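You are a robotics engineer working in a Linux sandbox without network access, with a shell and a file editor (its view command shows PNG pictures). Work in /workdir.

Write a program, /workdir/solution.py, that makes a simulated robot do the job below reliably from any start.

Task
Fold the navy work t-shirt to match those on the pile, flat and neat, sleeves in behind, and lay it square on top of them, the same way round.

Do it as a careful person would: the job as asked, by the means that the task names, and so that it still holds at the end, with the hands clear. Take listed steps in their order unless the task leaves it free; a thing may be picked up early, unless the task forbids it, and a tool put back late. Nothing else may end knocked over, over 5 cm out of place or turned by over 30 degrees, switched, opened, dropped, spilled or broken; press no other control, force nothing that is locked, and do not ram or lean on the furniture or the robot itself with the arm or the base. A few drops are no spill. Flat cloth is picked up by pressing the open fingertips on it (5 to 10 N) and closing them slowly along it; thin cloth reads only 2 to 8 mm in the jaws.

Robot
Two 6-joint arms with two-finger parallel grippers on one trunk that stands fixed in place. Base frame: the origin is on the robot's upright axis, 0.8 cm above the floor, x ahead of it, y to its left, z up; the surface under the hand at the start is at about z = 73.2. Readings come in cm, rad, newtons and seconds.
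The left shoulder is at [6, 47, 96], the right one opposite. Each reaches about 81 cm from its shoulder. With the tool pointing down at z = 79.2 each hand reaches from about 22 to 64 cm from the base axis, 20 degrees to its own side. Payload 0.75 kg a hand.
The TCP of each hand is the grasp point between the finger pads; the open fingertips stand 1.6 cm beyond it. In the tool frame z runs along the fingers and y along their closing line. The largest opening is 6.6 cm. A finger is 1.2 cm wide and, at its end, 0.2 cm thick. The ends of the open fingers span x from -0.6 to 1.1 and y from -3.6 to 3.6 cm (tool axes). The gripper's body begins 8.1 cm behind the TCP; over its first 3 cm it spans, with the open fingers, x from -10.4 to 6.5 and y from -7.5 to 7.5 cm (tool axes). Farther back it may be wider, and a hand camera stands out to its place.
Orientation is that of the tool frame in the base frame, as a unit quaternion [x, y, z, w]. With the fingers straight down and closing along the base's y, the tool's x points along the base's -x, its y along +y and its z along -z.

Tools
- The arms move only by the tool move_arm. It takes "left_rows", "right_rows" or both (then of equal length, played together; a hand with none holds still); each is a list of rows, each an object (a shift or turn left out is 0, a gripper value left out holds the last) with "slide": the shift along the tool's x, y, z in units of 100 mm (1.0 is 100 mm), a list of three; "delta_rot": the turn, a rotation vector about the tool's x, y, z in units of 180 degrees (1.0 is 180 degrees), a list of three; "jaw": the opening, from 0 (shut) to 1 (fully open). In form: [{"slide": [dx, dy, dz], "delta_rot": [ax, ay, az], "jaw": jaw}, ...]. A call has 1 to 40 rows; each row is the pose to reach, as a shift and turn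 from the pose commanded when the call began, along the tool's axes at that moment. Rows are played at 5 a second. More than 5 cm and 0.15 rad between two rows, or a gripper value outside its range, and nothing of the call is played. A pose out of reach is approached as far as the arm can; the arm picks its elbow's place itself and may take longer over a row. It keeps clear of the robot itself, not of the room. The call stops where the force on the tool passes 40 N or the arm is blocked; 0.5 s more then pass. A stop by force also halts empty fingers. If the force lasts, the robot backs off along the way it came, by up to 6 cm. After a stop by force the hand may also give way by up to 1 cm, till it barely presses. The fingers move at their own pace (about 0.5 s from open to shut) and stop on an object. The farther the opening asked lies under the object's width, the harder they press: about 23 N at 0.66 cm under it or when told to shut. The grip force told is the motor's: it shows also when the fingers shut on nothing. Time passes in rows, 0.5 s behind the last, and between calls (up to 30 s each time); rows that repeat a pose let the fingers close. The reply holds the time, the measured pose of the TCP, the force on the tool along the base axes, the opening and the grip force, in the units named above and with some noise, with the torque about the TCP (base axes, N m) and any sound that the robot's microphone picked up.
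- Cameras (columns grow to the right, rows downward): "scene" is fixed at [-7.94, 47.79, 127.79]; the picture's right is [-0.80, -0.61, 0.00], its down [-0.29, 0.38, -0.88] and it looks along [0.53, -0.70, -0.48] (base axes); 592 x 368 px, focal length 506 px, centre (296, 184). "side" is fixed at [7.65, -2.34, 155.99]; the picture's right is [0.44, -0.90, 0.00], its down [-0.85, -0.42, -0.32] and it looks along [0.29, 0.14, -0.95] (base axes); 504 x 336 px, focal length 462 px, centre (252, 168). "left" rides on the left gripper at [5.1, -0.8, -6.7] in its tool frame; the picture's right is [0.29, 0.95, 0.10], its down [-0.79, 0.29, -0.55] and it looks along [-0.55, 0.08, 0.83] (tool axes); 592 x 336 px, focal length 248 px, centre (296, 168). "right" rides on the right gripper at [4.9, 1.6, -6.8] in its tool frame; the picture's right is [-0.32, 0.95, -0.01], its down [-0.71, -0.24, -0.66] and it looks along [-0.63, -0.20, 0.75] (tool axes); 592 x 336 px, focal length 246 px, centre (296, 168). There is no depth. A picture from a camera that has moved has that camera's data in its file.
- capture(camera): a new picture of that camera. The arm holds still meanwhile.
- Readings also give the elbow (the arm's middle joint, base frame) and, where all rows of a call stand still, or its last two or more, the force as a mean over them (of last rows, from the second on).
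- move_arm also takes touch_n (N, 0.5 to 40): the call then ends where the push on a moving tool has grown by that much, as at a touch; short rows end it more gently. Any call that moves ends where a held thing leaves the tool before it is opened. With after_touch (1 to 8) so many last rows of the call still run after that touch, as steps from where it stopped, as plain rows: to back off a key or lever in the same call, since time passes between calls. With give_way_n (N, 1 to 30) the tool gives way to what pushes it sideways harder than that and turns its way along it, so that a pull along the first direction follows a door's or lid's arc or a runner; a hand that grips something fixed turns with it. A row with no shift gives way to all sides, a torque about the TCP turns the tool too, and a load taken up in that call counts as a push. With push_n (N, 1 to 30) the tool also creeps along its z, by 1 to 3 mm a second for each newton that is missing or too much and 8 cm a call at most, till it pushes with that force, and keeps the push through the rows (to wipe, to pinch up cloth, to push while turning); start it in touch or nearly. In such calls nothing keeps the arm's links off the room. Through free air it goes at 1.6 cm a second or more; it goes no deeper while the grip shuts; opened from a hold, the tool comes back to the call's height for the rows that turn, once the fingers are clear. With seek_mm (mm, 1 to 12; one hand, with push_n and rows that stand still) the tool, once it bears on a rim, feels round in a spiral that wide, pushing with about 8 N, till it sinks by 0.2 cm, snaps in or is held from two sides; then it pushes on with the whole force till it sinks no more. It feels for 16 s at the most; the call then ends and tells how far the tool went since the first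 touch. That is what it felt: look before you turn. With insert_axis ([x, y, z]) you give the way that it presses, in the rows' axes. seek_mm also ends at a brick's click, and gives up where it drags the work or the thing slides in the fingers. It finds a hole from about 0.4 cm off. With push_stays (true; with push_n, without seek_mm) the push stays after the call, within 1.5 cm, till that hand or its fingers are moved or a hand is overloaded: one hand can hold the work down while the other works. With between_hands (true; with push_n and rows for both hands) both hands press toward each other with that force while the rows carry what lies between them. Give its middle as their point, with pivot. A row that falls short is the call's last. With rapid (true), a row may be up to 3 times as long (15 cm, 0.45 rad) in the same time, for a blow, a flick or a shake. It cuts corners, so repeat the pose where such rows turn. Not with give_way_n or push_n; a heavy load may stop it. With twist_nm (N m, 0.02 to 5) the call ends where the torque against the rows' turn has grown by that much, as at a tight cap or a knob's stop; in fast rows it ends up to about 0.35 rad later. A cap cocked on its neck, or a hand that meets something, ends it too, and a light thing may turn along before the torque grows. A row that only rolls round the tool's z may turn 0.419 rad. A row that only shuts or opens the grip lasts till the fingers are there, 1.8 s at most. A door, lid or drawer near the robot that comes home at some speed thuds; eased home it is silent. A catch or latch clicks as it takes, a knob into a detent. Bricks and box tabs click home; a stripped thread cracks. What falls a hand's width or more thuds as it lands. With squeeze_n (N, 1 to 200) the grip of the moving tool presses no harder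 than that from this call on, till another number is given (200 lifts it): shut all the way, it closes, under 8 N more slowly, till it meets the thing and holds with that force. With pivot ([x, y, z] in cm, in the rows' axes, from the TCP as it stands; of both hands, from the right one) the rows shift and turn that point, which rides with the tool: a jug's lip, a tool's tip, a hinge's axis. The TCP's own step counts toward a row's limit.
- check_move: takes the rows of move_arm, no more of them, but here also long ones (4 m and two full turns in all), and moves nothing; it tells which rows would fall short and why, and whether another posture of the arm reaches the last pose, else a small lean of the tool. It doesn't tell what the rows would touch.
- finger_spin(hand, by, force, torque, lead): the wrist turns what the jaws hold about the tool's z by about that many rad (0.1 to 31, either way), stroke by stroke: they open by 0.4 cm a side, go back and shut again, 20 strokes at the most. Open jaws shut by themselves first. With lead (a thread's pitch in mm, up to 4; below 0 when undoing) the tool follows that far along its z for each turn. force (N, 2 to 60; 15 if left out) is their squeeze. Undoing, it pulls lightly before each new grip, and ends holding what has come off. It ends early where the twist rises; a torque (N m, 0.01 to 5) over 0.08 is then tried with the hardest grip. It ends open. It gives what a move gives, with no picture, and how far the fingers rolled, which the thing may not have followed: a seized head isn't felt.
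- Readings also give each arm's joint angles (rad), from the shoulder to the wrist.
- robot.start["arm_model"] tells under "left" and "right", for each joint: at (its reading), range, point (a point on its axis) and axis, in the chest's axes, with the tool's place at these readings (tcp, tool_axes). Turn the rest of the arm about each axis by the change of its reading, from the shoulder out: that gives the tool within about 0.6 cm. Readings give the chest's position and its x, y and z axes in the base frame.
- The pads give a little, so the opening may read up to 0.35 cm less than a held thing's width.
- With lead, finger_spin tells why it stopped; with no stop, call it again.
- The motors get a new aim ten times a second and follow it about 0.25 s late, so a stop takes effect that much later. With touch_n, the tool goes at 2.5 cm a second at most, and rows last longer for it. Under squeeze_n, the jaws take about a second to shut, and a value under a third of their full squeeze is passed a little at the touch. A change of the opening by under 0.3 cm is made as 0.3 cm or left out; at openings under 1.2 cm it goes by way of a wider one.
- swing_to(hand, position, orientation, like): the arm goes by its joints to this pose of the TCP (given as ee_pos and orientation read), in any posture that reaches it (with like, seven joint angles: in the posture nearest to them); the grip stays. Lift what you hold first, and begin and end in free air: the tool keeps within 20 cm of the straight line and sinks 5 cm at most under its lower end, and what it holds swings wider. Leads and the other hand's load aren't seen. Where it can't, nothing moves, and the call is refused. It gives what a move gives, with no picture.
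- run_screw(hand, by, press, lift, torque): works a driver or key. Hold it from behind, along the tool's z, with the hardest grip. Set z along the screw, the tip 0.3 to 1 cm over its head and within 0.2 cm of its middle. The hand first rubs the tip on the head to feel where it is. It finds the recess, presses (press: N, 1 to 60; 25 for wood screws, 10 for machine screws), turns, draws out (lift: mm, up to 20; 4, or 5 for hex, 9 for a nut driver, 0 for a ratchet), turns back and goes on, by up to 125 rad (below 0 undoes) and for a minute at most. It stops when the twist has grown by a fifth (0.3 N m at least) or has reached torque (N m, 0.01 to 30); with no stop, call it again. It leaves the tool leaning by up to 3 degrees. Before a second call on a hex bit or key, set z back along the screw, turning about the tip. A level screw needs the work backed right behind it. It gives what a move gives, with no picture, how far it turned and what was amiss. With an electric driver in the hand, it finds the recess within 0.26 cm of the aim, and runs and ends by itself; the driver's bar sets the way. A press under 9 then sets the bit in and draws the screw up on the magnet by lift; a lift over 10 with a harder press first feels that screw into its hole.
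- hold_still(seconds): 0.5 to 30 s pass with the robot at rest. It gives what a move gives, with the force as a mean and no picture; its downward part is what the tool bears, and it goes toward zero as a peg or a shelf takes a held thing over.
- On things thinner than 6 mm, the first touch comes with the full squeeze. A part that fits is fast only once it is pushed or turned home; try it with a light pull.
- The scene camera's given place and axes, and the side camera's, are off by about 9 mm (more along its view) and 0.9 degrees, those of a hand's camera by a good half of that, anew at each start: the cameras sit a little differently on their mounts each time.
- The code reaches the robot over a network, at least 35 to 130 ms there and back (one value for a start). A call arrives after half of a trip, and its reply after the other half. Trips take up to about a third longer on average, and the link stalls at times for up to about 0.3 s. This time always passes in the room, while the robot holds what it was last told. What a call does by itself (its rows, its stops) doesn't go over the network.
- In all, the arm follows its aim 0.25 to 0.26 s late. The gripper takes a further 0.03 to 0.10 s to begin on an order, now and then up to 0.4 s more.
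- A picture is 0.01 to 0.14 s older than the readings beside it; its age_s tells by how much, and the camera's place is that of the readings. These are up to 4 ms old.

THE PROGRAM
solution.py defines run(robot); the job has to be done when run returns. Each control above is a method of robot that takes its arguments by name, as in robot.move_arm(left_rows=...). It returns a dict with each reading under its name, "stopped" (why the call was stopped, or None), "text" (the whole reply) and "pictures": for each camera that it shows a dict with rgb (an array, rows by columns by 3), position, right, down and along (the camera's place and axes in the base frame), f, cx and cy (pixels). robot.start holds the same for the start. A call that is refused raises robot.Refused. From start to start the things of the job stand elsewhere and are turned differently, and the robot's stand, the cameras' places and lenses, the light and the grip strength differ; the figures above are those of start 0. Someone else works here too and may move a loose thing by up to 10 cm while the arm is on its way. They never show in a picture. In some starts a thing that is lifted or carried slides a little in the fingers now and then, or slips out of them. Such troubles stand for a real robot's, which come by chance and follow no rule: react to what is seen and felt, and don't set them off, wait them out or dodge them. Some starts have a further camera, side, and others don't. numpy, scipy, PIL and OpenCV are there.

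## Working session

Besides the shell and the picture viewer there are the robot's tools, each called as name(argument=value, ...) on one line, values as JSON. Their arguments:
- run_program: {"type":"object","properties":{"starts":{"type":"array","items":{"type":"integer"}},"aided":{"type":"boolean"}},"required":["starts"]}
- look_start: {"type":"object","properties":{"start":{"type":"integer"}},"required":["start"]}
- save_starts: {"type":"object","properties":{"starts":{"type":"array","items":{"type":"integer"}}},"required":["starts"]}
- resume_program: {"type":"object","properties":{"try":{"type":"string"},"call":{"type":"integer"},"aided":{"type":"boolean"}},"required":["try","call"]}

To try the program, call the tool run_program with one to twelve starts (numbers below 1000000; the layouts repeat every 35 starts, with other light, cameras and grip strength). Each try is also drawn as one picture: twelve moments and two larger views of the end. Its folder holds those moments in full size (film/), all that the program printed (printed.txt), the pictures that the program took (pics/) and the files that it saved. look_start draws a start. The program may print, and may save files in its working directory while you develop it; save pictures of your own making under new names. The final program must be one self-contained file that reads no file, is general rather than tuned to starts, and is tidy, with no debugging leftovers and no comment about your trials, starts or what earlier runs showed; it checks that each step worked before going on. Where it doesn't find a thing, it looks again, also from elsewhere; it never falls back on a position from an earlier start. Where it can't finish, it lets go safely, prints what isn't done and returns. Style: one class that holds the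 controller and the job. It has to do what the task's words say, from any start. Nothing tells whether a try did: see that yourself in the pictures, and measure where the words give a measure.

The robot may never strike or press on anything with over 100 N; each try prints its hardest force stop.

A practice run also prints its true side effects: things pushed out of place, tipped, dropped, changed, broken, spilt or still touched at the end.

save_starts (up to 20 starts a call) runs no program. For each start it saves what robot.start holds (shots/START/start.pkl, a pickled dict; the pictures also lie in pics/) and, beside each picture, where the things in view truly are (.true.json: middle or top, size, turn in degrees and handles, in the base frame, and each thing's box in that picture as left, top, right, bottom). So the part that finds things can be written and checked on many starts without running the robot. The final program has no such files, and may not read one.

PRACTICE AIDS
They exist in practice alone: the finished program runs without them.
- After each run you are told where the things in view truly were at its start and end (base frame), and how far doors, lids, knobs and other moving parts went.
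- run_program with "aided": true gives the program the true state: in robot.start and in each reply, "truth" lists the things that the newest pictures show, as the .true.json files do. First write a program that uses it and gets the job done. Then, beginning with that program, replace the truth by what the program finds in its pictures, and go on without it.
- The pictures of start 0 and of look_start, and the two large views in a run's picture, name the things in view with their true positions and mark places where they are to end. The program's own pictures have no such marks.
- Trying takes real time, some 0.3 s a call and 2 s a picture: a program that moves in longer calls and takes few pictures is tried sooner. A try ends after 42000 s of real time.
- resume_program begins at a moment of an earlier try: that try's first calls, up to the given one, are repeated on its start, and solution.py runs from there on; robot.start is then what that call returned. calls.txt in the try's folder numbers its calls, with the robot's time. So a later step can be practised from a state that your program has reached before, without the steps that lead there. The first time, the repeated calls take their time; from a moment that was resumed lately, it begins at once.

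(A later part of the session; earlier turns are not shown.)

```bash
cd /workdir && cat src/1_head.py src/2_motion.py
```

```text
"""Folds a crumpled t-shirt like those on the pile and lays it square on top of them.

Lengths are in cm and headings in degrees, in the base frame; heights count from the table top.
"""
import itertools

import cv2
import numpy as np
from scipy import ndimage
from scipy.optimize import least_squares
from scipy.spatial.transform import Rotation

# The robot: arm lengths, the beam that carries the arms, and points round a gripper (tool axes, from the finger tips).
HANDS = ('left', 'right')
SIDE = {'left': 1, 'right': -1}
SHOULDER = {'left': np.array([6., 47., 96.]), 'right': np.array([6., -47., 96.])}
UPPER, FORE, WRIST, TIP, ELBOW_OFFSET, REACH = 30.59, 30.0, 19.98, 1.6, 0.197, 59.2
BEAM_X, BEAM_Z = 18.2, 87.2
HULL = np.array([*itertools.product((-10.4, -2, 6.5), (-7.5, 0, 7.5), (-9.7, -12.7)),
                 *itertools.product((-4, 4), (-4, 4), (-17, -21.6))])
UP = np.array([0., 0., 1.])

# Likely size of the errors that calibration finds. Arm: joint zeros, joint give, camera mount. Fixed camera: its pose.
ARM_DOUBT = np.r_[np.radians([.5, .5, .7, 2.5, 1.5, 3, .4, .4, 1.5, 1, .4, .4, .4]), .3, .3, .3]
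FIXED_DOUBT = np.diag([.01, .01, .01, .8, .8, .8])
ERRORS = {'left': slice(0, 16), 'right': slice(16, 32), 'scene': slice(32, 38), 'side': slice(38, 44)}

# The chart, a view of the table from straight above: its columns run along x, its rows along y.
CELL, ORIGIN, CHART = 0.2, np.array([6., -80.]), (440, 750)

# The shirt, lying flat.
HEM, LENGTH, COLLAR = 46.5, 69., 14.


class Setback(Exception):
    """A step has not worked."""


def unit(v):
    return np.asarray(v, float) / max(np.linalg.norm(v), 1e-9)


def heading(angle):
    return np.array([np.cos(np.radians(angle)), np.sin(np.radians(angle))])


def bearing(v):
    return np.degrees(np.arctan2(v[1], v[0]))


def wrap(angle):
    return (angle + 180) % 360 - 180


def offset(point, angle, ahead, left=0.):
    """The place so far ahead and to the left of point, for someone who faces along angle."""
    return np.asarray(point[:2], float) + ahead * heading(angle) + left * heading(angle + 90)


def disk(radius):
    size = 2 * int(round(radius / CELL)) + 1
    return cv2.getStructuringElement(cv2.MORPH_ELLIPSE, (size, size))


def places(mask):
    """Where the set cells of a chart lie."""
    return ORIGIN + CELL * np.argwhere(mask)[:, ::-1]


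def sample(chart, points):
    """What a chart holds at these places."""
    cells = np.clip(np.rint((np.asarray(points) - ORIGIN) / CELL).astype(int), 0, np.array(CHART) - 1)
    return chart[cells[..., 1], cells[..., 0]]


def attitude(yaw, lean=0., toward=0.):
    """Tool axes: fingers down, turned by yaw, then leaned with the tips toward a bearing."""
    lean, toward = np.radians(lean), np.radians(toward)
    tilt = np.stack([lean * np.sin(toward), -lean * np.cos(toward), 0 * lean * toward], -1)
    turn = Rotation.from_rotvec(tilt) * Rotation.from_euler('z', yaw, degrees=True)
    return turn.as_matrix() @ np.diag([-1., 1., -1.])


def arm_shape(hand, tip, along):
    """For tools that point along these ways: wrist from the shoulder, upper arm's angle from upright, forearm's way."""
    wrist = tip - (WRIST + TIP) * along - SHOULDER[hand]
    span, out = np.linalg.norm(wrist, axis=1), np.hypot(wrist[:, 0], wrist[:, 1])
    bend = np.arccos(np.clip((span ** 2 - UPPER ** 2 - FORE ** 2) / (2 * UPPER * FORE), -1, 1))
    upper = np.arctan2(out, wrist[:, 2]) - np.arctan2(FORE * np.sin(bend), UPPER + FORE * np.cos(bend))
    return wrist, upper, np.c_[(np.sin(upper + bend) / out)[:, None] * wrist[:, :2], np.cos(upper + bend)]


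def strain(hand, tip, axes, floor):
    """How far each attitude is from being usable with the finger tips at tip; 0 where it is."""
    wrist, upper, fore = arm_shape(hand, tip, axes[:, :, 2])
    pitch = np.arccos(np.clip((fore * axes[:, :, 2]).sum(1), -1, 1))
    hull = tip + np.einsum('nij,kj->nki', axes, HULL)
    beam = np.minimum(BEAM_X - hull[..., 0], BEAM_Z - hull[..., 2]).max(1)
    over = [np.linalg.norm(wrist, axis=1) - REACH, 20 * (upper - ELBOW_OFFSET - 1.17), 10 * (pitch - 2.08), beam,
            floor + 2.0 - hull[..., 2].min(1)]
    return np.maximum(over, 0).sum(0)


def posture(hand, tip, yaw, floor, level=False):
    """The least leaning attitude that reaches tip, and its strain. level keeps both fingers equally high."""
    if level:
        lean = np.arange(-40., 48.)
        toward, cost = np.full(len(lean), float(yaw)), abs(lean)
    else:
        lean, side = (g.ravel() for g in np.meshgrid(np.arange(0., 110., 2.), np.arange(-180., 180., 15.)))
        toward, cost = bearing(tip - SHOULDER[hand]) + side, lean * (1 + abs(side) / 300)
    axes = attitude(yaw, lean, toward)
    bad = strain(hand, tip, axes, floor)
    best = np.argmin(1e4 * bad + cost)
    return axes[best], bad[best]


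def levers(hand, tip, axes, point):
    """How each of an arm's errors turns (rows 0 to 2) and shifts (rows 3 to 5) a point that rides on its tool."""
    (wrist,), _, (fore,) = arm_shape(hand, tip, axes[None, :, 2])
    across = unit(np.cross(UP, wrist))
    pitch = np.cross(fore, axes[:, 2])
    pitch = unit(pitch * np.sign(pitch @ across) + 0.05 * across)
    hinges = np.array([UP, across, across, fore, pitch, axes[:, 2]])
    pivots = SHOULDER[hand] + np.array([0 * UP, 0 * UP, wrist - FORE * fore, wrist, wrist, wrist])
    joints = np.hstack([hinges, np.cross(hinges, point - pivots)]).T
    load = np.cross(hinges, tip - pivots)[:, 2] / [1, 50, 40, 10, 10, 1]
    return np.hstack([joints, (joints * load)[:, 1:5], np.kron(np.eye(2), axes)]) * ARM_DOUBT


class ShirtFolder:
    """The controller and the job."""

    def __init__(self, robot):
        self.robot = robot
        self.state = dict(robot.start)
        self.errors = np.zeros(ERRORS['side'].stop)
        self.sent = {h: self.reading(h) for h in HANDS}
        self.aim = dict(self.sent)
        self.yaw = dict.fromkeys(HANDS, 0.)
        self.table = 74.
        self.edge = self.size = self.badge_to_fold = self.height = self.home = self.pile = self.heap = None

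    # ---------------------------------------------------------------- moving

    def reading(self, hand):
        """The finger tips and the tool's axes as the motors tell them."""
        axes = Rotation.from_quat(self.state[hand + '_orientation']).as_matrix()
        return np.array(self.state[hand + '_ee_pos']) + TIP * axes[:, 2], axes

    def amend(self, hand, pose, sign):
        """Turns a pose as read into the true one (sign 1), or a true one into what to ask for (sign -1)."""
        tip, axes = pose
        change = sign * levers(hand, tip, axes, tip)[:, :10] @ self.errors[ERRORS[hand]][:10]
        return tip + change[3:], Rotation.from_rotvec(change[:3]).as_matrix() @ axes

    def tip(self, hand):
        return self.amend(hand, self.reading(hand), 1)[0]

    def lag(self, hand):
        return self.aim[hand][0] - self.tip(hand)

    def holds(self, hand):
        return 0.08 < self.state[hand + '_gripper_width'] < 2

    def easy_yaw(self, hand, place, yaw):
        """The yaw nearest to the given one with which both fingers reach down to a place."""
        return min(yaw + np.arange(-60., 61., 3.),
                   key=lambda a: 1e3 * posture(hand, np.r_[place, self.table - 0.5], a, self.table, True)[1] + abs(a - yaw))

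    def swing(self, hand, tip, axes, yaw):
        """Takes an empty hand through free air to a pose."""
        pose = self.amend(hand, (np.array(tip, float), axes), -1)
        self.state.update(self.robot.swing_to(hand=hand, position=(pose[0] - TIP * pose[1][:, 2]).tolist(),
                                              orientation=Rotation.from_matrix(pose[1]).as_quat().tolist()))
        self.sent[hand], self.aim[hand], self.yaw[hand] = pose, (np.array(tip, float), axes), yaw
        self.arrived([hand])

    def arrived(self, hands):
        """Raises a setback if the last move has ended early."""
        self.rep('move', hands)  #D
        why = self.state['stopped'] or next((k for k in self.state if 'out of reach' in k), None)
        if why:
            self.state = {k: v for k, v in self.state.items() if 'out of reach' not in k}
            for hand in hands:
                self.sent[hand] = self.reading(hand)
                self.aim[hand] = self.amend(hand, self.sent[hand], 1)
            raise Setback(f'a move ended early ({why})')

    def glide(self, goals, step=4.5, jaw=None, hold=0, **options):
        """Moves along straight lines, step a row. goals: for each hand equally many (finger tips, tool axes)."""
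        paths = {h: [self.sent[h]] for h in goals}
        for poses in zip(*goals.values()):
            ends = {h: self.amend(h, pose, -1) for h, pose in zip(goals, poses)}
            moves = {h: (tip - paths[h][-1][0], Rotation.from_matrix(axes @ paths[h][-1][1].T).as_rotvec())
                     for h, (tip, axes) in ends.items()}
            count = 1 + int(max(max(np.linalg.norm(shift) / step, np.linalg.norm(turn) / 0.14) - 0.02
                                for shift, turn in moves.values()))
            for h, (shift, turn) in moves.items():
                tip, axes = paths[h][-1]
                paths[h] += [(tip + t * shift, Rotation.from_rotvec(t * turn).as_matrix() @ axes)
                             for t in np.arange(1, count + 1) / count]
        paths = {h: path[1:] + path[-1:] * hold for h, path in paths.items()}
        self.aim.update({h: poses[-1] for h, poses in goals.items()})
        grip = {} if jaw is None else {'jaw': float(jaw)}
        for first in range(0, max(map(len, paths.values())), 40):
            rows = {}
            for h, path in paths.items():
                (tip0, axes0), part = self.sent[h], path[first:first + 40]
                rows[h + '_rows'] = [
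                    {'slide': (axes0.T @ (tip - tip0 - TIP * (axes - axes0)[:, 2]) / 10).tolist(),
                     'delta_rot': (Rotation.from_matrix(axes0.T @ axes).as_rotvec() / np.pi).tolist(), **grip}
                    for tip, axes in part]
            self.state.update(self.robot.move_arm(**rows, **options))
            self.sent.update({h: path[:first + 40][-1] for h, path in paths.items()})
            self.arrived(list(goals))

    def go(self, ways, step=4.5, **options):
        """ways: for each hand equally many (x, y, height[, yaw]). The tools lean only as far as they must."""
        at = {h: np.r_[self.aim[h][0], self.yaw[h]] for h in ways}
        goals = {h: [] for h in ways}
        for points in zip(*ways.values()):
            ends = {h: np.r_[p, at[h][3]][:4] + [0, 0, self.table, 0] for h, p in zip(ways, points)}
            count = 1 + int(max(max(np.linalg.norm((ends[h] - at[h])[:3]) / (2 * step), abs(ends[h] - at[h])[3] / 45)
                                for h in ways))
            for h, t in itertools.product(ways, np.arange(1, count + 1) / count):
                *tip, yaw = at[h] + t * (ends[h] - at[h])
                goals[h].append((np.array(tip), posture(h, np.array(tip), yaw, self.table)[0]))
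                if (b := strain(h, np.array(tip), goals[h][-1][1][None], self.table)[0]) > 0: log('  !! strain', h, np.array(tip), b)  #D
            at = ends
        self.yaw.update({h: at[h][3] for h in ways})
        self.glide(goals, step, **options)

    def carry(self, ways, **options):
        """Moves the hands that hold the shirt, and checks that they still do."""
        self.go(ways, **options)
        if not all(map(self.holds, ways)):
            raise Setback('the shirt has slipped out of the fingers')

    def press(self, spots, height=0., jaw=0., level=True, force=5.):
        """Sets the finger tips down on what lies at about that height. spots: for each hand (place, yaw)."""
        poses = {}
        for h, (place, yaw) in spots.items():
            tip = np.r_[place, self.table + height]
            axes, bad = posture(h, tip, yaw, self.table + height, level)
            if bad > 0.8:
                raise Setback(f'the {h} hand cannot reach {np.round(place)}')
            poses[h] = (tip + UP * max(-1.1 * axes[2, 0], 0.6 * axes[2, 0]), axes)
            self.yaw[h] = yaw
        self.glide({h: [(tip + 3 * UP - 8 * axes[:, 2], axes), (tip + 2 * UP, axes)] for h, (tip, axes) in poses.items()},
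                   jaw=jaw)
        free = {h: self.state[h + '_force'][2] for h in spots}
        poses = {h: (tip + self.lag(h) * [0.7, 0.7, 0], axes) for h, (tip, axes) in poses.items()}
        self.glide({h: [(tip + d * UP, axes) for d in (1.6, 0.9, 0.15)] for h, (tip, axes) in poses.items()})
        for _ in range(10):
            lack = {h: force + free[h] - self.state[h + '_force'][2] for h in spots}
            deeper = {h: [(self.aim[h][0] - UP * (0.25 + min(f, 6) / 15), self.aim[h][1])]
                      for h, f in lack.items() if f > 0}
            if not deeper:
                return
            self.glide(deeper)
        raise Setback('the finger tips have met nothing')

    def pinch(self, spots, opening=1., enough=0.12):
        """Pinches up flat cloth, till the fingers hold enough of it. spots: for each hand (place, yaw)."""
        for more in (0, 1, 2):
            self.press(spots, jaw=min(1, opening + 0.2 * more), force=5 + 2 * more)
            down = {h: self.aim[h] for h in spots}
            self.glide({h: [(tip + d * UP, axes) for d in (0, 0, 1, 3)] for h, (tip, axes) in down.items()},
                       jaw=0, squeeze_n=60)
            log('PINCH', self.stage, more, {h: self.state[h + '_gripper_width'] for h in spots})  #D
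            spots = {h: spots[h] for h in spots if self.state[h + '_gripper_width'] < (enough if more < 2 else 0.08)}
            if not spots:
                return
            self.glide({h: [(down[h][0] + 1.5 * UP, down[h][1])] for h in spots}, jaw=opening)
        raise Setback('a pinch has caught no cloth')

    def let_go(self, ways, opening=0.45):
        """Opens the hands and lifts them off. ways: for each hand the level shift with which it leaves."""
        goals = {}
        for h, way in ways.items():
            tip, axes = self.aim[h]
            end = tip + np.r_[2 * way, 10]
            goals[h] = [(tip, axes), (tip + np.r_[0.6 * way, 0.8], axes), (tip + np.r_[way, 2.5], axes),
                        (end, posture(h, end, self.yaw[h], self.table)[0])]
        self.glide(goals, jaw=opening)

    def feel(self, place, height):
        """The z of the surface at a place, by touch."""
        self.press({'right': (place, 0.)}, height + 0.6, jaw=0.2, level=False)
        z = self.tip('right')[2]
        self.go({'right': [(*place, 14)]})
        return z
```

```bash
cd /workdir && cat src/5_job.py
```

```text
    # ---------------------------------------------------------------- the job

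    def survey(self):
        """Looks over the table from many sides, calibrates on that, and measures table and pile."""
        self.mark('survey')  #D
        views = []
        for hand in HANDS:
            self.swing(hand, (30, 45 * SIDE[hand], 113.4), attitude(0.), 0.)
            views.append(self.shoot(hand))
        fixed = [self.shoot(camera) for camera in ('scene', 'side') if camera in self.robot.start['pictures']]
        for hand in HANDS:
            for x, y, z, yaw, lean in ((35, 35, 116.4, -45., 0.), (42, 30, 114.4, -90., 0.), (42, 20, 104.4, -90., 15.),
                                       (34, 12, 104.4, 0., 15.), (39.5, 8, 93.5, 0., 20.), (41.5, 40, 108.4, 0., 15.)):
                yaw *= SIDE[hand]
                self.swing(hand, (x, y * SIDE[hand], z), attitude(yaw, lean, yaw + 180), yaw)
                views.append(self.shoot(hand))
        if not self.calibrate(views + fixed):
            raise Setback('the pictures do not fit together')
        self.edge = self.find_edge(views)
        if not self.measure_pile(views[1:2] + views[-6:]):
            raise Setback('the pile is not in sight')
        cloth, bare, _ = self.chart(views)
        self.home, self.heap = self.pile, places(self.beside_pile(cloth)).mean(0)
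        free = places(cv2.erode(np.uint8(bare), disk(3.5)))
        spot = free[np.linalg.norm(free - (36, -22), axis=1).argmin()]
        top = self.feel(offset(self.pile[0], self.pile[1], -8), 4)
        self.table = self.feel(spot, 0)
        self.height = top - self.table
        log('table', self.table, 'height', self.height, 'edge', self.edge.c, 'heap', self.heap); self.truth()  #D
        return views

    def find_pile(self, middle, angle):
        """Looks where the pile is, starting from where it should be."""
        views = []
        for ahead in (-7, 3):
            views += self.look({'right': offset(middle, angle, ahead, -2)}, 44)
            middle, angle, fit = self.match_pile(views, middle, angle)
            log('pile', middle, '%.1f fit %.2f' % (angle, fit)); self.truth(0)  #D
            if fit > 0.2:
                self.pile = middle, angle
                return views
        raise Setback('the pile is not in sight')

    def slide_pile(self, middle, angle, height):
        """Slides the pile to a pose with the finger tips on its top, at the point that also turns it as wanted."""
        for _ in range(7):
            self.find_pile(*self.pile)
            shift, turn = middle - self.pile[0], angle - self.pile[1]
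            if np.linalg.norm(shift) < 2.5 and abs(turn) < 4:
                return
            across = shift @ heading(self.pile[1] + 90)
            lever = np.clip(300 * np.radians(turn) / np.copysign(abs(across) + 0.5, across), -13, 13)
            grip, goal = offset(*self.pile, lever), offset(middle, angle, lever)
            self.press({'right': (grip, 0.)}, height, jaw=0.2, level=False)
            self.go({'right': [(*(goal + unit(goal - grip)), self.aim['right'][0][2] - self.table, turn)]}, step=3)
            self.go({'right': [(*goal, height + 10)]})
            self.pile = middle, angle
        raise Setback('the pile does not slide')

    def fetch_pile(self):
        """Brings the pile to where both hands reach all of it."""
        self.mark('fetch')  #D
        self.slide_pile(np.array(var('dock', (47., -20.))), var('dyaw', 18.), self.height)

    def spread(self, views):
        """Lifts the shirt by the corners of its hem, and lays it face up with the collar toward the robot."""
        self.mark('spread')  #D
        corners = self.hem_corners(views + self.look({h: self.heap + (-8, 14 * SIDE[h]) for h in HANDS}))
        log('corners', corners); self.truth()  #D
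        yaw = bearing(corners['left'] - corners['right']) - 90
        self.pinch({h: (offset(corners[h], yaw, var('cx', 0.5), -0.3 * SIDE[h]), yaw) for h in HANDS}, 0.6)
        neck, axis = np.array([max(29., self.edge(0) + 4.5), var('neck', -1.)]), 8.

        def both(points, half, twist):
            return {h: [(*offset(neck, axis, ahead, half * SIDE[h]), max(z, self.height + 2.5) if h == 'right' else z,
                         axis + twist * SIDE[h] * np.clip((70 - z) / 25, 0, 1)) for ahead, z in points] for h in HANDS}

        self.carry(both([(5, 35), (0, 70), (-7, 72)], HEM / 2 - 1, 0), hold=2)
        self.carry(both([(-3, 69), (13, 58), (25, 48), (8, 31), (34, 3), (37, 1.5)], HEM / 2 - var('slack', 1.), var('twist', 0)), step=3.5)
        self.let_go({h: np.array([0.5, 0.5 * SIDE[h]]) for h in HANDS})
        return neck, offset(neck, axis, 37, HEM / 2)

    def fold_sides(self, neck, corner):
        """Hangs the shirt from one fold line, and lays it down out and back, so that both sides end up beneath."""
        self.mark('sides')  #D
        views = self.look({'left': corner + (-8, -6), 'right': neck + (4, 4)})
        self.spy(); self.truth()  #D
        shoulder, hem = self.fold_line(views, neck, corner)
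        self.pinch({'left': (hem, self.easy_yaw('left', hem, 5.)), 'right': (shoulder, self.easy_yaw('right', shoulder, 10.))}, var('op2', 0.8))
        span = LENGTH - var('span', 4.8) - var('hin', 3.7)
        end = np.array([max(31.5, self.edge(42) + 2), var('mid', 12.) - 34.5 + span / 2])
        start = (shoulder + hem) / 2
        rise = {'left': 0, 'right': self.height * var('rise', 0.9)}
        stages = ((0.2, 46, 25, 18), (0.6, span - 4.5, 58, 42), (1, span, 90, 55))
        self.carry({h: [(*offset(start + t * (end - start), angle, SIDE[h] * gap / 2), z + rise[h], angle)
                        for t, gap, angle, z in stages] for h in HANDS}, hold=3)
        self.spy()  #D
        turn = self.size[1] + var('turn', 3.)

        def both(points):
            return {h: [(*offset(end, 0, ahead, SIDE[h] * span / 2), z + rise[h]) for ahead, z in points] for h in HANDS}

        dip = var('dip', 0)
        self.carry(both([(4, 52), (turn - 1 + dip, turn - dip), (turn - 7, turn - 0.5)]), step=3.5)
        self.spy()  #D
        self.carry(both([(turn - 12, turn - 6), (3, 4), (0, 1.5)]), step=3)
        self.let_go({h: np.array([0, 0.7 * SIDE[h]]) for h in HANDS})
        return end + (self.size[1] / 2 - 1, 34.5 - span / 2)

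    def stack(self, middle):
        """Lifts the shirt by its middle, so that it hangs doubled, and lays it on the pile, collar first."""
        self.mark('strip')  #D
        views = self.look({'left': middle + (0, 6), 'right': middle + (-2, -22)}, 44)
        self.spy(); self.truth()  #D
        near, far = self.measure_strip(views, middle)
        if var('trial', 0): self.trial(near, far)  #D
        self.find_pile(*self.pile)
        self.mark('stack')  #D
        axis, inset = bearing(far - near), var('inset', 1.6)
        spots = {'left': offset(far, axis, -inset), 'right': offset(near, axis, inset + 0.3)}
        skews = {'left': -12., 'right': self.easy_yaw('right', spots['right'], axis) - axis}
        log('skew', skews)  #D
        self.pinch({h: (spots[h], axis + skews[h]) for h in HANDS}, enough=0.47)
        half = np.linalg.norm(spots['left'] - spots['right']) / 2 + var('taut', 0.8)

        def both(points):
            return {h: [(*offset(place, angle, half * SIDE[h]), z, angle + skews[h]) for place, z, angle in points]
                    for h in HANDS}

        (centre, angle), length = self.pile, self.size[0]
        start, hang = (spots['left'] + spots['right']) / 2, self.height + length + var('hang', 0)
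        fold = offset(centre, angle, -length / 2 + 1)
        over = offset(fold, angle, length + 2)
        self.carry(both([(start, 8, axis), (start + (0, -2), hang - 2, axis),
                         ((start + over) / 2, hang + 3, (axis + angle + 90) / 2), (over, hang + 2, angle + 90)]),
                   step=3.5, hold=3)
        self.spy('side', 'scene'); self.truth()  #D
        self.carry(both([(offset(fold, angle, ahead), z, angle + 90) for ahead, z in
                         ((length + 1, hang - 1), (length - 3, hang - 4), (2.5, self.height + 4), (var('end', 0.5), self.height + 2.5))]),
                   step=2.5)
        self.spy()  #D
        self.let_go({h: offset((0, 0), angle, -1.2, 0.6 * SIDE[h]) for h in HANDS})
        self.mark('check')  #D
        self.go({'left': [(38, 10, 25, 0)]})
        self.match_pile(self.look({'right': offset(*self.pile, -4), 'left': offset(*self.pile, 0, 10)}), *self.pile, 4.5); self.spy(); self.truth()  #D

    def run(self):
        try:
            where = self.spread(self.survey())
            self.fetch_pile()
            self.stack(self.fold_sides(*where))
            self.mark('return')  #D
            self.slide_pile(*self.home, self.height + 1.2)
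            self.spy('side', 'scene'); self.truth()  #D
        except (Setback, self.robot.Refused) as trouble:
            print(f'Not done: {trouble}')
            log('TROUBLE', trouble); self.spy('side', 'left', 'right')  #D


def run(robot):
    ShirtFolder(robot).run()
```

```bash
cd /workdir && cat src/3_vision.py src/4_find.py src/9_debug.py tools/build.sh
```

```text
    # ---------------------------------------------------------------- seeing

    def shoot(self, camera):
        """A picture, with how the robot's errors bear on the pose of its camera."""
        view = dict(self.robot.capture(camera=camera)['pictures'][camera])
        view['position'] = np.array(view['position'], float)
        view['levers'] = np.zeros((6, len(self.errors)))
        view['levers'][:, ERRORS[camera]] = (levers(camera, *self.reading(camera), view['position'])
                                             if camera in HANDS else FIXED_DOUBT)
        self.keep(view, camera)  #D
        return view

    def look(self, spots, height=40.):
        """Pictures from above. spots: for each hand the place that it is to see."""
        goals = {}
        for h, spot in spots.items():
            way = np.asarray(spot, float) - SHOULDER[h][:2]
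            for lean in (15., 10., 5., 0., -6., -12.):
                out = np.linalg.norm(way) + 5 - lean / 6 - height * np.tan(np.radians(24 - lean))
                tip = np.r_[offset(SHOULDER[h], bearing(way), np.clip(out, 26, 46)), self.table + height - 8]
                tip[0] = max(tip[0], 27)
                axes = attitude(bearing(way), lean, bearing(way) + 180)
                if strain(h, tip, axes[None], self.table)[0] == 0:
                    break
            goals[h], self.yaw[h] = [(tip, axes)], bearing(way)
        self.glide(goals, jaw=1, hold=1)
        return [self.shoot(h) for h in spots]

    def flatten(self, view, image, height):
        """Draws an image of a view onto the chart, as if all that it shows lay at that height."""
        change = view['levers'] @ self.errors
        axes = Rotation.from_rotvec(change[:3]).apply([view['right'], view['down'], view['along']])
        lens = np.array([[view['f'], 0, view['cx']], [0, view['f'], view['cy']], [0, 0, 1]])
        plane = np.c_[[CELL, 0, 0], [0, CELL, 0], np.r_[ORIGIN, self.table + height] - view['position'] - change[3:]]
        return cv2.warpPerspective(image, lens @ axes @ plane, CHART, flags=cv2.INTER_LINEAR | cv2.WARP_INVERSE_MAP)

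    def colours(self, view, height):
        """Charts of where one view shows navy cloth, and where something light: the table, or the print."""
        rgb = self.flatten(view, cv2.GaussianBlur(np.float32(view['rgb']), (0, 0), 0.7), height)
        some = rgb[::6, ::6].reshape(-1, 3)
        some = some[some.min(1) > 0]
        if len(some) < 50:
            return np.zeros((2, *rgb.shape[:2]), bool)
        white = np.median(some[some.min(1) >= np.percentile(some.min(1), 92)], 0)
        red, green, blue = cv2.split(rgb / white + np.float32(0.03))
        navy = np.uint8((blue > 1.3 * red) & (blue > 1.2 * green))
        navy = cv2.dilate(cv2.morphologyEx(navy, cv2.MORPH_OPEN, disk(CELL)), disk(CELL)) > 0
        return navy, green > 0.6

    def chart(self, views, height=0.4):
        """Charts of the cloth, of the bare table round it and of the light print on it, as the views agree on them."""
        navy, light = np.any([self.colours(view, height) for view in views], 0)
        cloth = cv2.morphologyEx(np.uint8(navy), cv2.MORPH_CLOSE, disk(0.6)) > 0
        cloth = ndimage.binary_fill_holes(cloth & ~light)
        self.show(views, height, cloth, light)  #D
        return cloth, light & ~cloth, light & cloth

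    def landmarks(self, view):
        """Marks on the cloth that can be found again in other views: chart places, rays as read, descriptions."""
        grey = np.log(self.flatten(view, np.float32(view['rgb']).mean(2), 3) + 12)
        grey = np.uint8(np.clip(128 + 170 * (grey - cv2.GaussianBlur(grey, (0, 0), 12)), 0, 255))
        near = cv2.morphologyEx(np.uint8(self.colours(view, 3)[0]), cv2.MORPH_CLOSE, np.ones((31, 31)))
        sift = cv2.SIFT_create(600, contrastThreshold=0.02)
        marks = {k.pt: cv2.KeyPoint(*k.pt, k.size, 0, k.response, k.octave)
                 for k in sift.detect(grey, cv2.dilate(near, disk(0.4)))}
        if len(marks) < 6:
            return None
        marks, looks = sift.compute(grey, list(marks.values()))
        spots = ORIGIN + CELL * np.array([k.pt for k in marks])
        rays = np.c_[spots, np.full(len(spots), self.table + 3)] - view['position']
        return spots, rays / np.linalg.norm(rays, axis=1)[:, None], np.sqrt(looks / looks.sum(1)[:, None])

    def calibrate(self, views):
        """Finds the errors of arms and cameras, and a first table height, by making the views' rays meet."""
        self.errors[:] = 0
        found = [(i, marks) for i, marks in enumerate(map(self.landmarks, views)) if marks]
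        pairs = []
        for (i, (spots_i, rays_i, looks_i)), (j, (spots_j, rays_j, looks_j)) in itertools.combinations(found, 2):
            unlike = np.sqrt(np.maximum(2 - 2 * looks_i @ looks_j.T, 0))
            unlike[np.linalg.norm(spots_i[:, None] - spots_j, axis=2) > 14] = 9
            match, (best, second) = unlike.argmin(1), np.sort(unlike, 1)[:, :2].T
            good = np.flatnonzero((best < np.minimum(0.78 * second, 0.5)) & (best == unlike.min(0)[match]))
            if len(good) >= 6:
                pairs += [(i, j, rays_i[k], rays_j[match[k]]) for k in good[::max(1, len(good) // 30)]]
        if len(pairs) < 200:
            return False
        i, j, rays_i, rays_j = map(np.array, zip(*pairs))
        effects, cameras = np.array([v['levers'] for v in views]), np.array([v['position'] for v in views])

        def meet(errors):
            change = effects @ errors
            turns, eyes = Rotation.from_rotvec(change[:, :3]), cameras + change[:, 3:]
            a, b, base = turns[i].apply(rays_i), turns[j].apply(rays_j), eyes[j] - eyes[i]
            normal, off_a, off_b = np.cross(a, b), np.cross(base, a), np.cross(base, b)
            miss = (normal * base).sum(1) / np.sqrt((off_a ** 2 + off_b ** 2).sum(1))
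            return miss, eyes[i, 2] + a[:, 2] * (off_b * normal).sum(1) / (normal ** 2).sum(1)

        def costs(errors, scale):
            miss = meet(errors)[0] / scale
            return np.r_[np.sign(miss) * np.sqrt(2 * np.log1p(miss ** 2 / 2)), errors]

        for scale in (0.05, 0.015, 0.004):
            self.errors = least_squares(costs, self.errors, args=(scale,), max_nfev=25).x
        miss, z = meet(self.errors)
        self.table = np.percentile(z[abs(miss) < 0.005], 10) - 0.6
        self.aim = {h: self.amend(h, self.sent[h], 1) for h in HANDS}
        log('calibrated', len(miss), 'inliers %.2f' % np.mean(abs(miss) < 0.008), 'z', np.percentile(z[abs(miss) < 0.005], [5, 10, 50]))  #D
        return np.mean(abs(miss) < 0.008) > 0.75

    @staticmethod
    def outline(mask):
        """The border of the largest patch of a chart, counterclockwise, a point each CELL."""
        contours = cv2.findContours(np.uint8(mask), cv2.RETR_EXTERNAL, cv2.CHAIN_APPROX_NONE)[0]
        border = max(contours, key=cv2.contourArea, default=())
        if len(border) < 200:
            raise Setback('the cloth is not in sight')
        line = ORIGIN + CELL * border[::1 if cv2.contourArea(border, True) > 0 else -1, 0]
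        line = ndimage.gaussian_filter1d(line, 1, axis=0, mode='wrap')
        run = np.r_[0, np.cumsum(np.linalg.norm(np.diff(line, axis=0), axis=1))]
        return np.transpose([np.interp(np.arange(0, run[-1], CELL), run, c) for c in line.T])

    @staticmethod
    def corners(line, bare, least):
        """The indices at which an outline turns outward by at least that angle, with bare table round it."""
        span = int(1.6 / CELL)
        before, after = line - np.roll(line, span, 0), np.roll(line, -span, 0) - line
        turn = wrap(bearing(after.T) - bearing(before.T))
        peaks = np.flatnonzero((turn > least) & (turn == ndimage.maximum_filter1d(turn, 2 * span, mode='wrap')))
        clear = sample(cv2.dilate(np.uint8(bare), disk(0.8)), line)
        return [k for k in peaks if clear.take(range(k - span, k + span), mode='wrap').mean() > 0.85]

    @staticmethod
    def patches(cloth):
        """The separate things in a chart of cloth, also where they touch, the largest first."""
        cores, count = ndimage.label(ndimage.distance_transform_edt(cloth) > 9 / CELL)
        gap, nearest = ndimage.distance_transform_edt(cores == 0, return_indices=True)
        owner = cores[tuple(nearest)] * (cloth & (gap < 25 / CELL))
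        return sorted((owner == k + 1 for k in range(count)), key=np.sum, reverse=True)

    # ---------------------------------------------------------------- finding

    def find_edge(self, views):
        """The table's near edge, as x over y."""
        cloth, bare, _ = self.chart(views, 0)
        top = cv2.morphologyEx(np.uint8(cloth | bare), cv2.MORPH_CLOSE, disk(1))
        line = self.outline(cv2.morphologyEx(top, cv2.MORPH_OPEN, disk(3)))
        ys = [y for y in range(-40, 41, 2) if np.any(abs(line[:, 1] - y) < 0.5)]
        near = np.float32([(line[abs(line[:, 1] - y) < 0.5, 0].min(), y) for y in ys])
        dx, dy, x, y = cv2.fitLine(near, cv2.DIST_L1, 0, 0.01, 0.01).ravel()
        return np.poly1d([dx / dy, x - y * dx / dy])

    @staticmethod
    def badge(marks):
        """The middle of the largest solid patch of print, if there is one."""
        labels, count = ndimage.label(cv2.morphologyEx(np.uint8(marks), cv2.MORPH_OPEN, disk(1.6)))
        return places(max((labels == k + 1 for k in range(count)), key=np.sum)).mean(0) if count else None

    def measure_pile(self, views):
        """Finds the pile, the printed patch that is all but a rectangle, and takes its measures."""
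        cloth, _, marks = self.chart(views, 2.5)
        for patch in self.patches(cloth):
            points, badge = places(patch), self.badge(marks & patch)
            middle, size, angle = cv2.minAreaRect(np.float32(points))
            if badge is None or len(points) * CELL ** 2 < 0.82 * np.prod(size) or not 1.1 < max(size) / min(size) < 1.6:
                continue
            angle += 90 * (size[0] < size[1])
            angle += 180 * ((points.mean(0) - middle) @ heading(angle) > 0)
            band = abs((points - middle) @ heading(angle)) < 10
            self.size = np.array([max(size), band.sum() * CELL ** 2 / 20])
            self.badge_to_fold = (badge - middle) @ heading(angle) + max(size) / 2
            self.pile = np.array(middle), wrap(angle)
            log('pile', self.pile, self.size, self.badge_to_fold)  #D
            return True
        return False

    def match_pile(self, views, middle, angle, height=2.5):
        """The pose, near the given one, at which the pile's rectangle fits the pictures best, and how well it fits."""
        cloth, bare, _ = self.chart(views, height)
        t = np.linspace(-0.85, 0.85, 12)
        rim = np.concatenate([np.c_[t, 0 * t + s][:, ::d] for s in (-1, 1) for d in (1, -1)])
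        outward = np.trunc(rim)
        rim = rim * self.size / 2
        collar = outward[:, 0] > 0
        inner = np.r_[rim - outward * np.where(collar, 4.5, 0.6)[:, None], rim * 0.5]
        outer = rim + outward * 0.6
        cloth, bare = (cv2.GaussianBlur(np.float32(m), (0, 0), 2) for m in (cloth, bare))
        for step, count in ((0.8, 18), (0.15, 8)):
            grid = middle + step * np.array(list(itertools.product(range(-count, count + 1), repeat=2)))
            fits = []
            for a in angle + 2 * step * np.arange(-count, count + 1):
                turn = np.array([heading(a), heading(a + 90)])
                inside, outside = grid[:, None] + inner @ turn, grid[:, None] + outer @ turn
                score = sample(bare, outside).mean(1) + sample(cloth - 2 * bare, inside).mean(1) - 1
                fits.append((score.max(), a, grid[score.argmax()]))
            fit, angle, middle = max(fits, key=lambda f: f[0])
        self.dots([offset(middle, angle, *(self.size / 2 * s)) for s in ((1, 1), (1, -1), (-1, -1), (-1, 1))], closed=True)  #D
        return middle, angle, fit

    def beside_pile(self, cloth, margin=2.):
        """A chart of cloth without the pile."""
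        corners = [offset(*self.pile, *((self.size / 2 + margin) * s)) for s in ((1, 1), (1, -1), (-1, -1), (-1, 1))]
        rest = cv2.fillConvexPoly(np.uint8(cloth), np.int32((corners - ORIGIN) / CELL), 0)
        return next(iter(self.patches(rest > 0)), rest > 1)

    def hem_corners(self, views):
        """The two sharp corners of the heap that lie most toward the robot, well apart: for each hand its own."""
        cloth, bare, _ = self.chart(views)
        line = self.outline(self.beside_pile(cloth))
        corners = line[self.corners(line, bare, 60)]
        self.dots(corners, (0, 255, 255))  #D
        pairs = [(a, b) for a, b in itertools.permutations(corners, 2)
                 if HEM / 2 < np.linalg.norm(a - b) < HEM + 2 and abs(bearing(a - b) - 90) < 70
                 and max((line - a) @ heading(bearing(a - b) + 90)) < 6]
        if not pairs:
            raise Setback('the corners of the hem are not in sight')
        return dict(zip(HANDS, min(pairs, key=lambda pair: sum(p[0] - self.edge(p[1]) for p in pair))))

    def fold_line(self, views, neck, corner):
        """On the shirt laid face up: where the left fold line meets shoulder and hem. neck and corner are guesses."""
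        cloth, bare, _ = self.chart(views)
        line = self.outline(cloth)
        corners = self.corners(line, bare, 30)
        self.dots(line[corners], (0, 255, 255))  #D
        near = np.flatnonzero(np.linalg.norm(line - neck - (-3, COLLAR / 2 + 2), axis=1) < 10)
        hems = [k for k in corners if np.linalg.norm(line[k] - corner) < 12]
        if not len(near) or not hems:
            raise Setback('collar and hem are not both in sight')
        a = near[np.argmin(line[near] @ heading(5))]
        seam = line.take(range(a, a - int(14 / CELL), -1), 0, mode='wrap')
        k = np.argmax(np.linalg.norm(seam - line[a], axis=1) > (self.size[1] - COLLAR) / 2 + var('sh', 0.9))
        shoulder = offset(seam[k], bearing(seam[k + 8] - seam[k - 8]), 0, -1.7)
        end = max(hems, key=lambda k: line[k] @ heading(55))
        hem = line.take(range(end, end - int(20 / CELL), -1), 0, mode='wrap')
        k = np.argmax(np.linalg.norm(hem - line[end], axis=1) > (HEM - self.size[1]) / 2 + var('hm', 0.))
        hem = offset(hem[k], bearing(hem[k + 25] - hem[k - 25]), 0, -var('hin', 3.7))
        self.dots([line[a], line[end], shoulder, hem])  #D
        log('fold line', line[a], line[end], shoulder, hem)  #D
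        return shoulder, hem

    def measure_strip(self, views, middle):
        """On the shirt with its sides folded in: the near and the far end of the line for the last fold."""
        cloth, _, marks = self.chart(views, 0.8)
        x, y = ORIGIN[:, None, None] + CELL * np.indices(cloth.shape)[::-1]
        badge = self.badge(marks & (abs(x - middle[0]) < 16) & (abs(y - middle[1] + self.badge_to_fold) < 10))
        if badge is None:
            raise Setback('the print is not on top')
        line = self.outline(cloth & (y > middle[1] - 6))
        sides = line[abs(line[:, 1] - middle[1] - 6) < 11]
        near, far = (np.poly1d(np.polyfit(*sides[side * (sides[:, 0] - middle[0]) > 0].T[::-1], 1)) for side in (-1, 1))
        angle = -np.degrees(np.arctan((near[1] + far[1]) / 2))
        hem = np.median(line[(abs(line[:, 0] - middle[0]) < 8) & (line[:, 1] > middle[1]), 1])
        fold = hem - LENGTH + self.size[0] + var('fold', 2.)
        centre = np.array([(near + far)(fold) / 2, fold])
        ends = [offset(centre, angle, (edge(fold) - centre[0]) * heading(angle)[0]) for edge in (near, far)]
        self.dots([badge, *ends])  #D
        log('strip', badge, ends, 'hem %.1f angle %.1f width %.1f taper %.1f off %.1f' % (hem, angle, np.linalg.norm(ends[1] - ends[0]), 30 * (far[1] - near[1]), badge[0] - (near + far)(badge[1]) / 2))  #D
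        return ends



import os, pickle, time, traceback, json
np.set_printoptions(precision=2, suppress=True, linewidth=160)
LIVE = '/runs/' in os.getcwd() or 'mock' in os.getcwd()
LOG = open('log.txt', 'w') if LIVE else None
def log(*a): print(*a, file=LOG, flush=True)
START = int(os.getcwd().split('start')[-1].split('_')[0]) if 'start' in os.getcwd() else -1
_V = json.load(open('/workdir/src/var.json')) if os.path.exists('/workdir/src/var.json') else {}
VAR = {**_V.get('all', {}), **_V.get(str(START), {})}
def var(name, default): return VAR.get(name, default)


class Tap:
    def __init__(s, robot): s.r = robot; s.start = robot.start; s.Refused = robot.Refused; s.n = 0; s.things = {}; s.see(robot.start)
    def see(s, r):
        for t in sorted(r.get('truth') or [], key=lambda t: t.get('centre', [0, 0, 0])[2]): s.things[t['name'][:4]] = t
    def __getattr__(s, k):
        def f(**kw):
            r = getattr(s.r, k)(**kw); s.n += 1; s.see(r); return r
        return f


class Debug(ShirtFolder):
    def __init__(s, robot):
        s.t0 = time.time(); s.views = []; s.nshow = 0; s.stage = ''; s.im = None; s.out = ''
        super().__init__(Tap(robot))
    def mark(s, name):
        s.stage = name; log(f'=== {name} t={s.state["time_s"]:.1f} real={time.time()-s.t0:.0f} #{s.robot.n}')
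        if var('stop', '') == name: raise KeyboardInterrupt
    def rep(s, what, hands):
        o = f"[{time.time()-s.t0:5.0f} t={s.state['time_s']:.1f} #{s.robot.n}] {s.state['stopped'] or ''}"
        for h in hands:
            o += f" | {h[0]} {(s.tip(h)-s.table*UP).round(1)} e={(-s.lag(h)).round(1)} ln={np.degrees(np.arccos(min(1,-s.aim[h][1][2,2]))):.0f} F={np.round(s.state[h+'_force']).astype(int)} w={s.state[h+'_gripper_width']}"
        log(' '.join(o.split()))
    def trial(s, near, far):
        s.mark('trial')
        combos = list(itertools.product((0.3, 1.1, 2.2, 4.), (0.5, 1.), (4, 14), (0, 1)))
        order = np.concatenate([np.random.RandomState(k).permutation(32) for k in range(4)])
        axis = bearing(far - near)
        plan = [{'left': (far, -1, 0), 'right': (near, 1, 0)}, {'left': (far, -1, 25)}, {'left': (near, 1, 25)}, {'left': (far, -1, 9), 'right': (near, 1, -8)}, {'left': (near, 1, 14)}, {'left': (far, -1, 17)}]
        for k, where in enumerate(plan):
            inset, opening, force, slow = combos[order[(var('trial', 0) - 1) * len(plan) + k]]
            spots = {h: (offset(p, axis, sg * inset, dy), axis) for h, (p, sg, dy) in where.items()}
            try:
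                if 'right' not in spots: s.go({'right': [(33, -15, 16)]})
                s.press(spots, jaw=opening, force=force)
                pre = {h: (s.state[h + '_force'][2], s.tip(h)[2] - s.table, np.degrees(s.amend(h, s.reading(h), 1)[1][2, 1])) for h in spots}
                t0 = s.state['time_s']
                js = np.linspace(opening, 0, 2 + int(10 * opening * slow))[1:]
                s.state.update(s.robot.move_arm(**{h + '_rows': [{'slide': [0.002 * slow * (i % 2) * (i < len(js) - 1), 0, 0], 'jaw': float(j)} for i, j in enumerate(js)] for h in spots}, squeeze_n=200))
                s.rep('', list(spots))
                w0 = {h: s.state[h + '_gripper_width'] for h in spots}; t1 = s.state['time_s']
                low = {h: s.aim[h] for h in spots}
                s.glide({h: [(low[h][0] + 6 * UP, low[h][1])] for h in spots})
                for h in spots:
                    s.shoot(h); log('TRIAL', START, k, h, where[h][1], inset, opening, force, slow, 'F %.0f z %.1f roll %.1f' % pre[h], 'dt %.1f' % (t1 - t0), 'w', w0[h], s.state[h + '_gripper_width'], s.robot.n)
                s.glide({h: [(low[h][0] + 1.0 * UP, low[h][1])] for h in spots})
                s.glide({h: [(low[h][0] + 1.0 * UP, low[h][1])] * 2 + [(low[h][0] + 8 * UP, low[h][1])] for h in spots}, jaw=0.5)
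            except Setback as e: log('trial', e)
        s.spy(); raise KeyboardInterrupt
    def keep(s, view, cam):
        view.update(cam=cam, n=s.robot.n, stage=s.stage, things=dict(s.robot.things))
        os.makedirs('v', exist_ok=True)
        pickle.dump(dict(view={k: v for k, v in view.items() if k != 'rgb'}, me={k: v for k, v in vars(s).items() if k not in ('robot', 'state', 'views', 'im')}), open(f'v/{s.robot.n:03d}_{cam}.pkl', 'wb'))
    def spy(s, *cams):
        for c in cams or ('side',):
            if c in s.robot.start['pictures']: s.shoot(c)
    def truth(s, shirt=1):
        t = s.robot.things.get('navy', {}) if shirt else {}; p = s.robot.things.get('fold', {})
        log('truth', *[f'{k}={t[k]}'.replace(', ', ',') for k in t if k not in ('name', 'box')], 'pile', p.get('centre'), p.get('yaw', -90) + 90)
    def show(s, views, height, cloth, light):
        S = W = 0
        for v in views[-4:]:
            im = s.flatten(v, np.float32(v['rgb']), height); n, l = s.colours(v, height)
            if l.sum() < 50: continue
            w = (n | l) / (1 + (((np.indices(n.shape)[::-1].transpose(1, 2, 0) * CELL + ORIGIN - v['position'][:2]) ** 2).sum(2) / 200)) ** 6 + 1e-9 * (im.sum(2) > 0)
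            S = S + im / np.median(im[l][::9], 0) * w[..., None]; W = W + w
        im = np.uint8(255 * np.clip(1.5 * S / (W + 1e-20)[..., None], 0, 1))[..., ::-1].copy()
        im[cloth & ~ndimage.binary_erosion(cloth)] = (0, 200, 0)
        s.im = im; s.nshow += 1; s.dots([])
    def dots(s, pts, colour=(0, 0, 255), closed=False):
        P = [tuple(np.rint((np.asarray(p)[:2] - ORIGIN) / CELL).astype(int).tolist()) for p in pts]
        if closed: cv2.polylines(s.im, [np.array(P)], True, colour, 1)
        else:
            for p in P: cv2.circle(s.im, p, 2, colour, -1)
        cv2.imwrite(f'{s.out}c{s.nshow:02d}_{s.stage}.png', s.im.transpose(1, 0, 2)[::-1, ::-1])


def run(robot):
    job = Debug(robot); log('VAR', VAR)
    try: job.run()
    except KeyboardInterrupt: pass
    except Exception: log(traceback.format_exc()); raise
#!/bin/bash
# build.sh [final]
cd /workdir
if [ "$1" = final ]; then cat src/[1-8]_*.py | grep -v '#D$' > solution.py; else cat src/[1-9]_*.py > solution.py; fi
cat src/[1-9]_*.py > /workdir/tools/dbg.py
python3 -m py_compile solution.py
```

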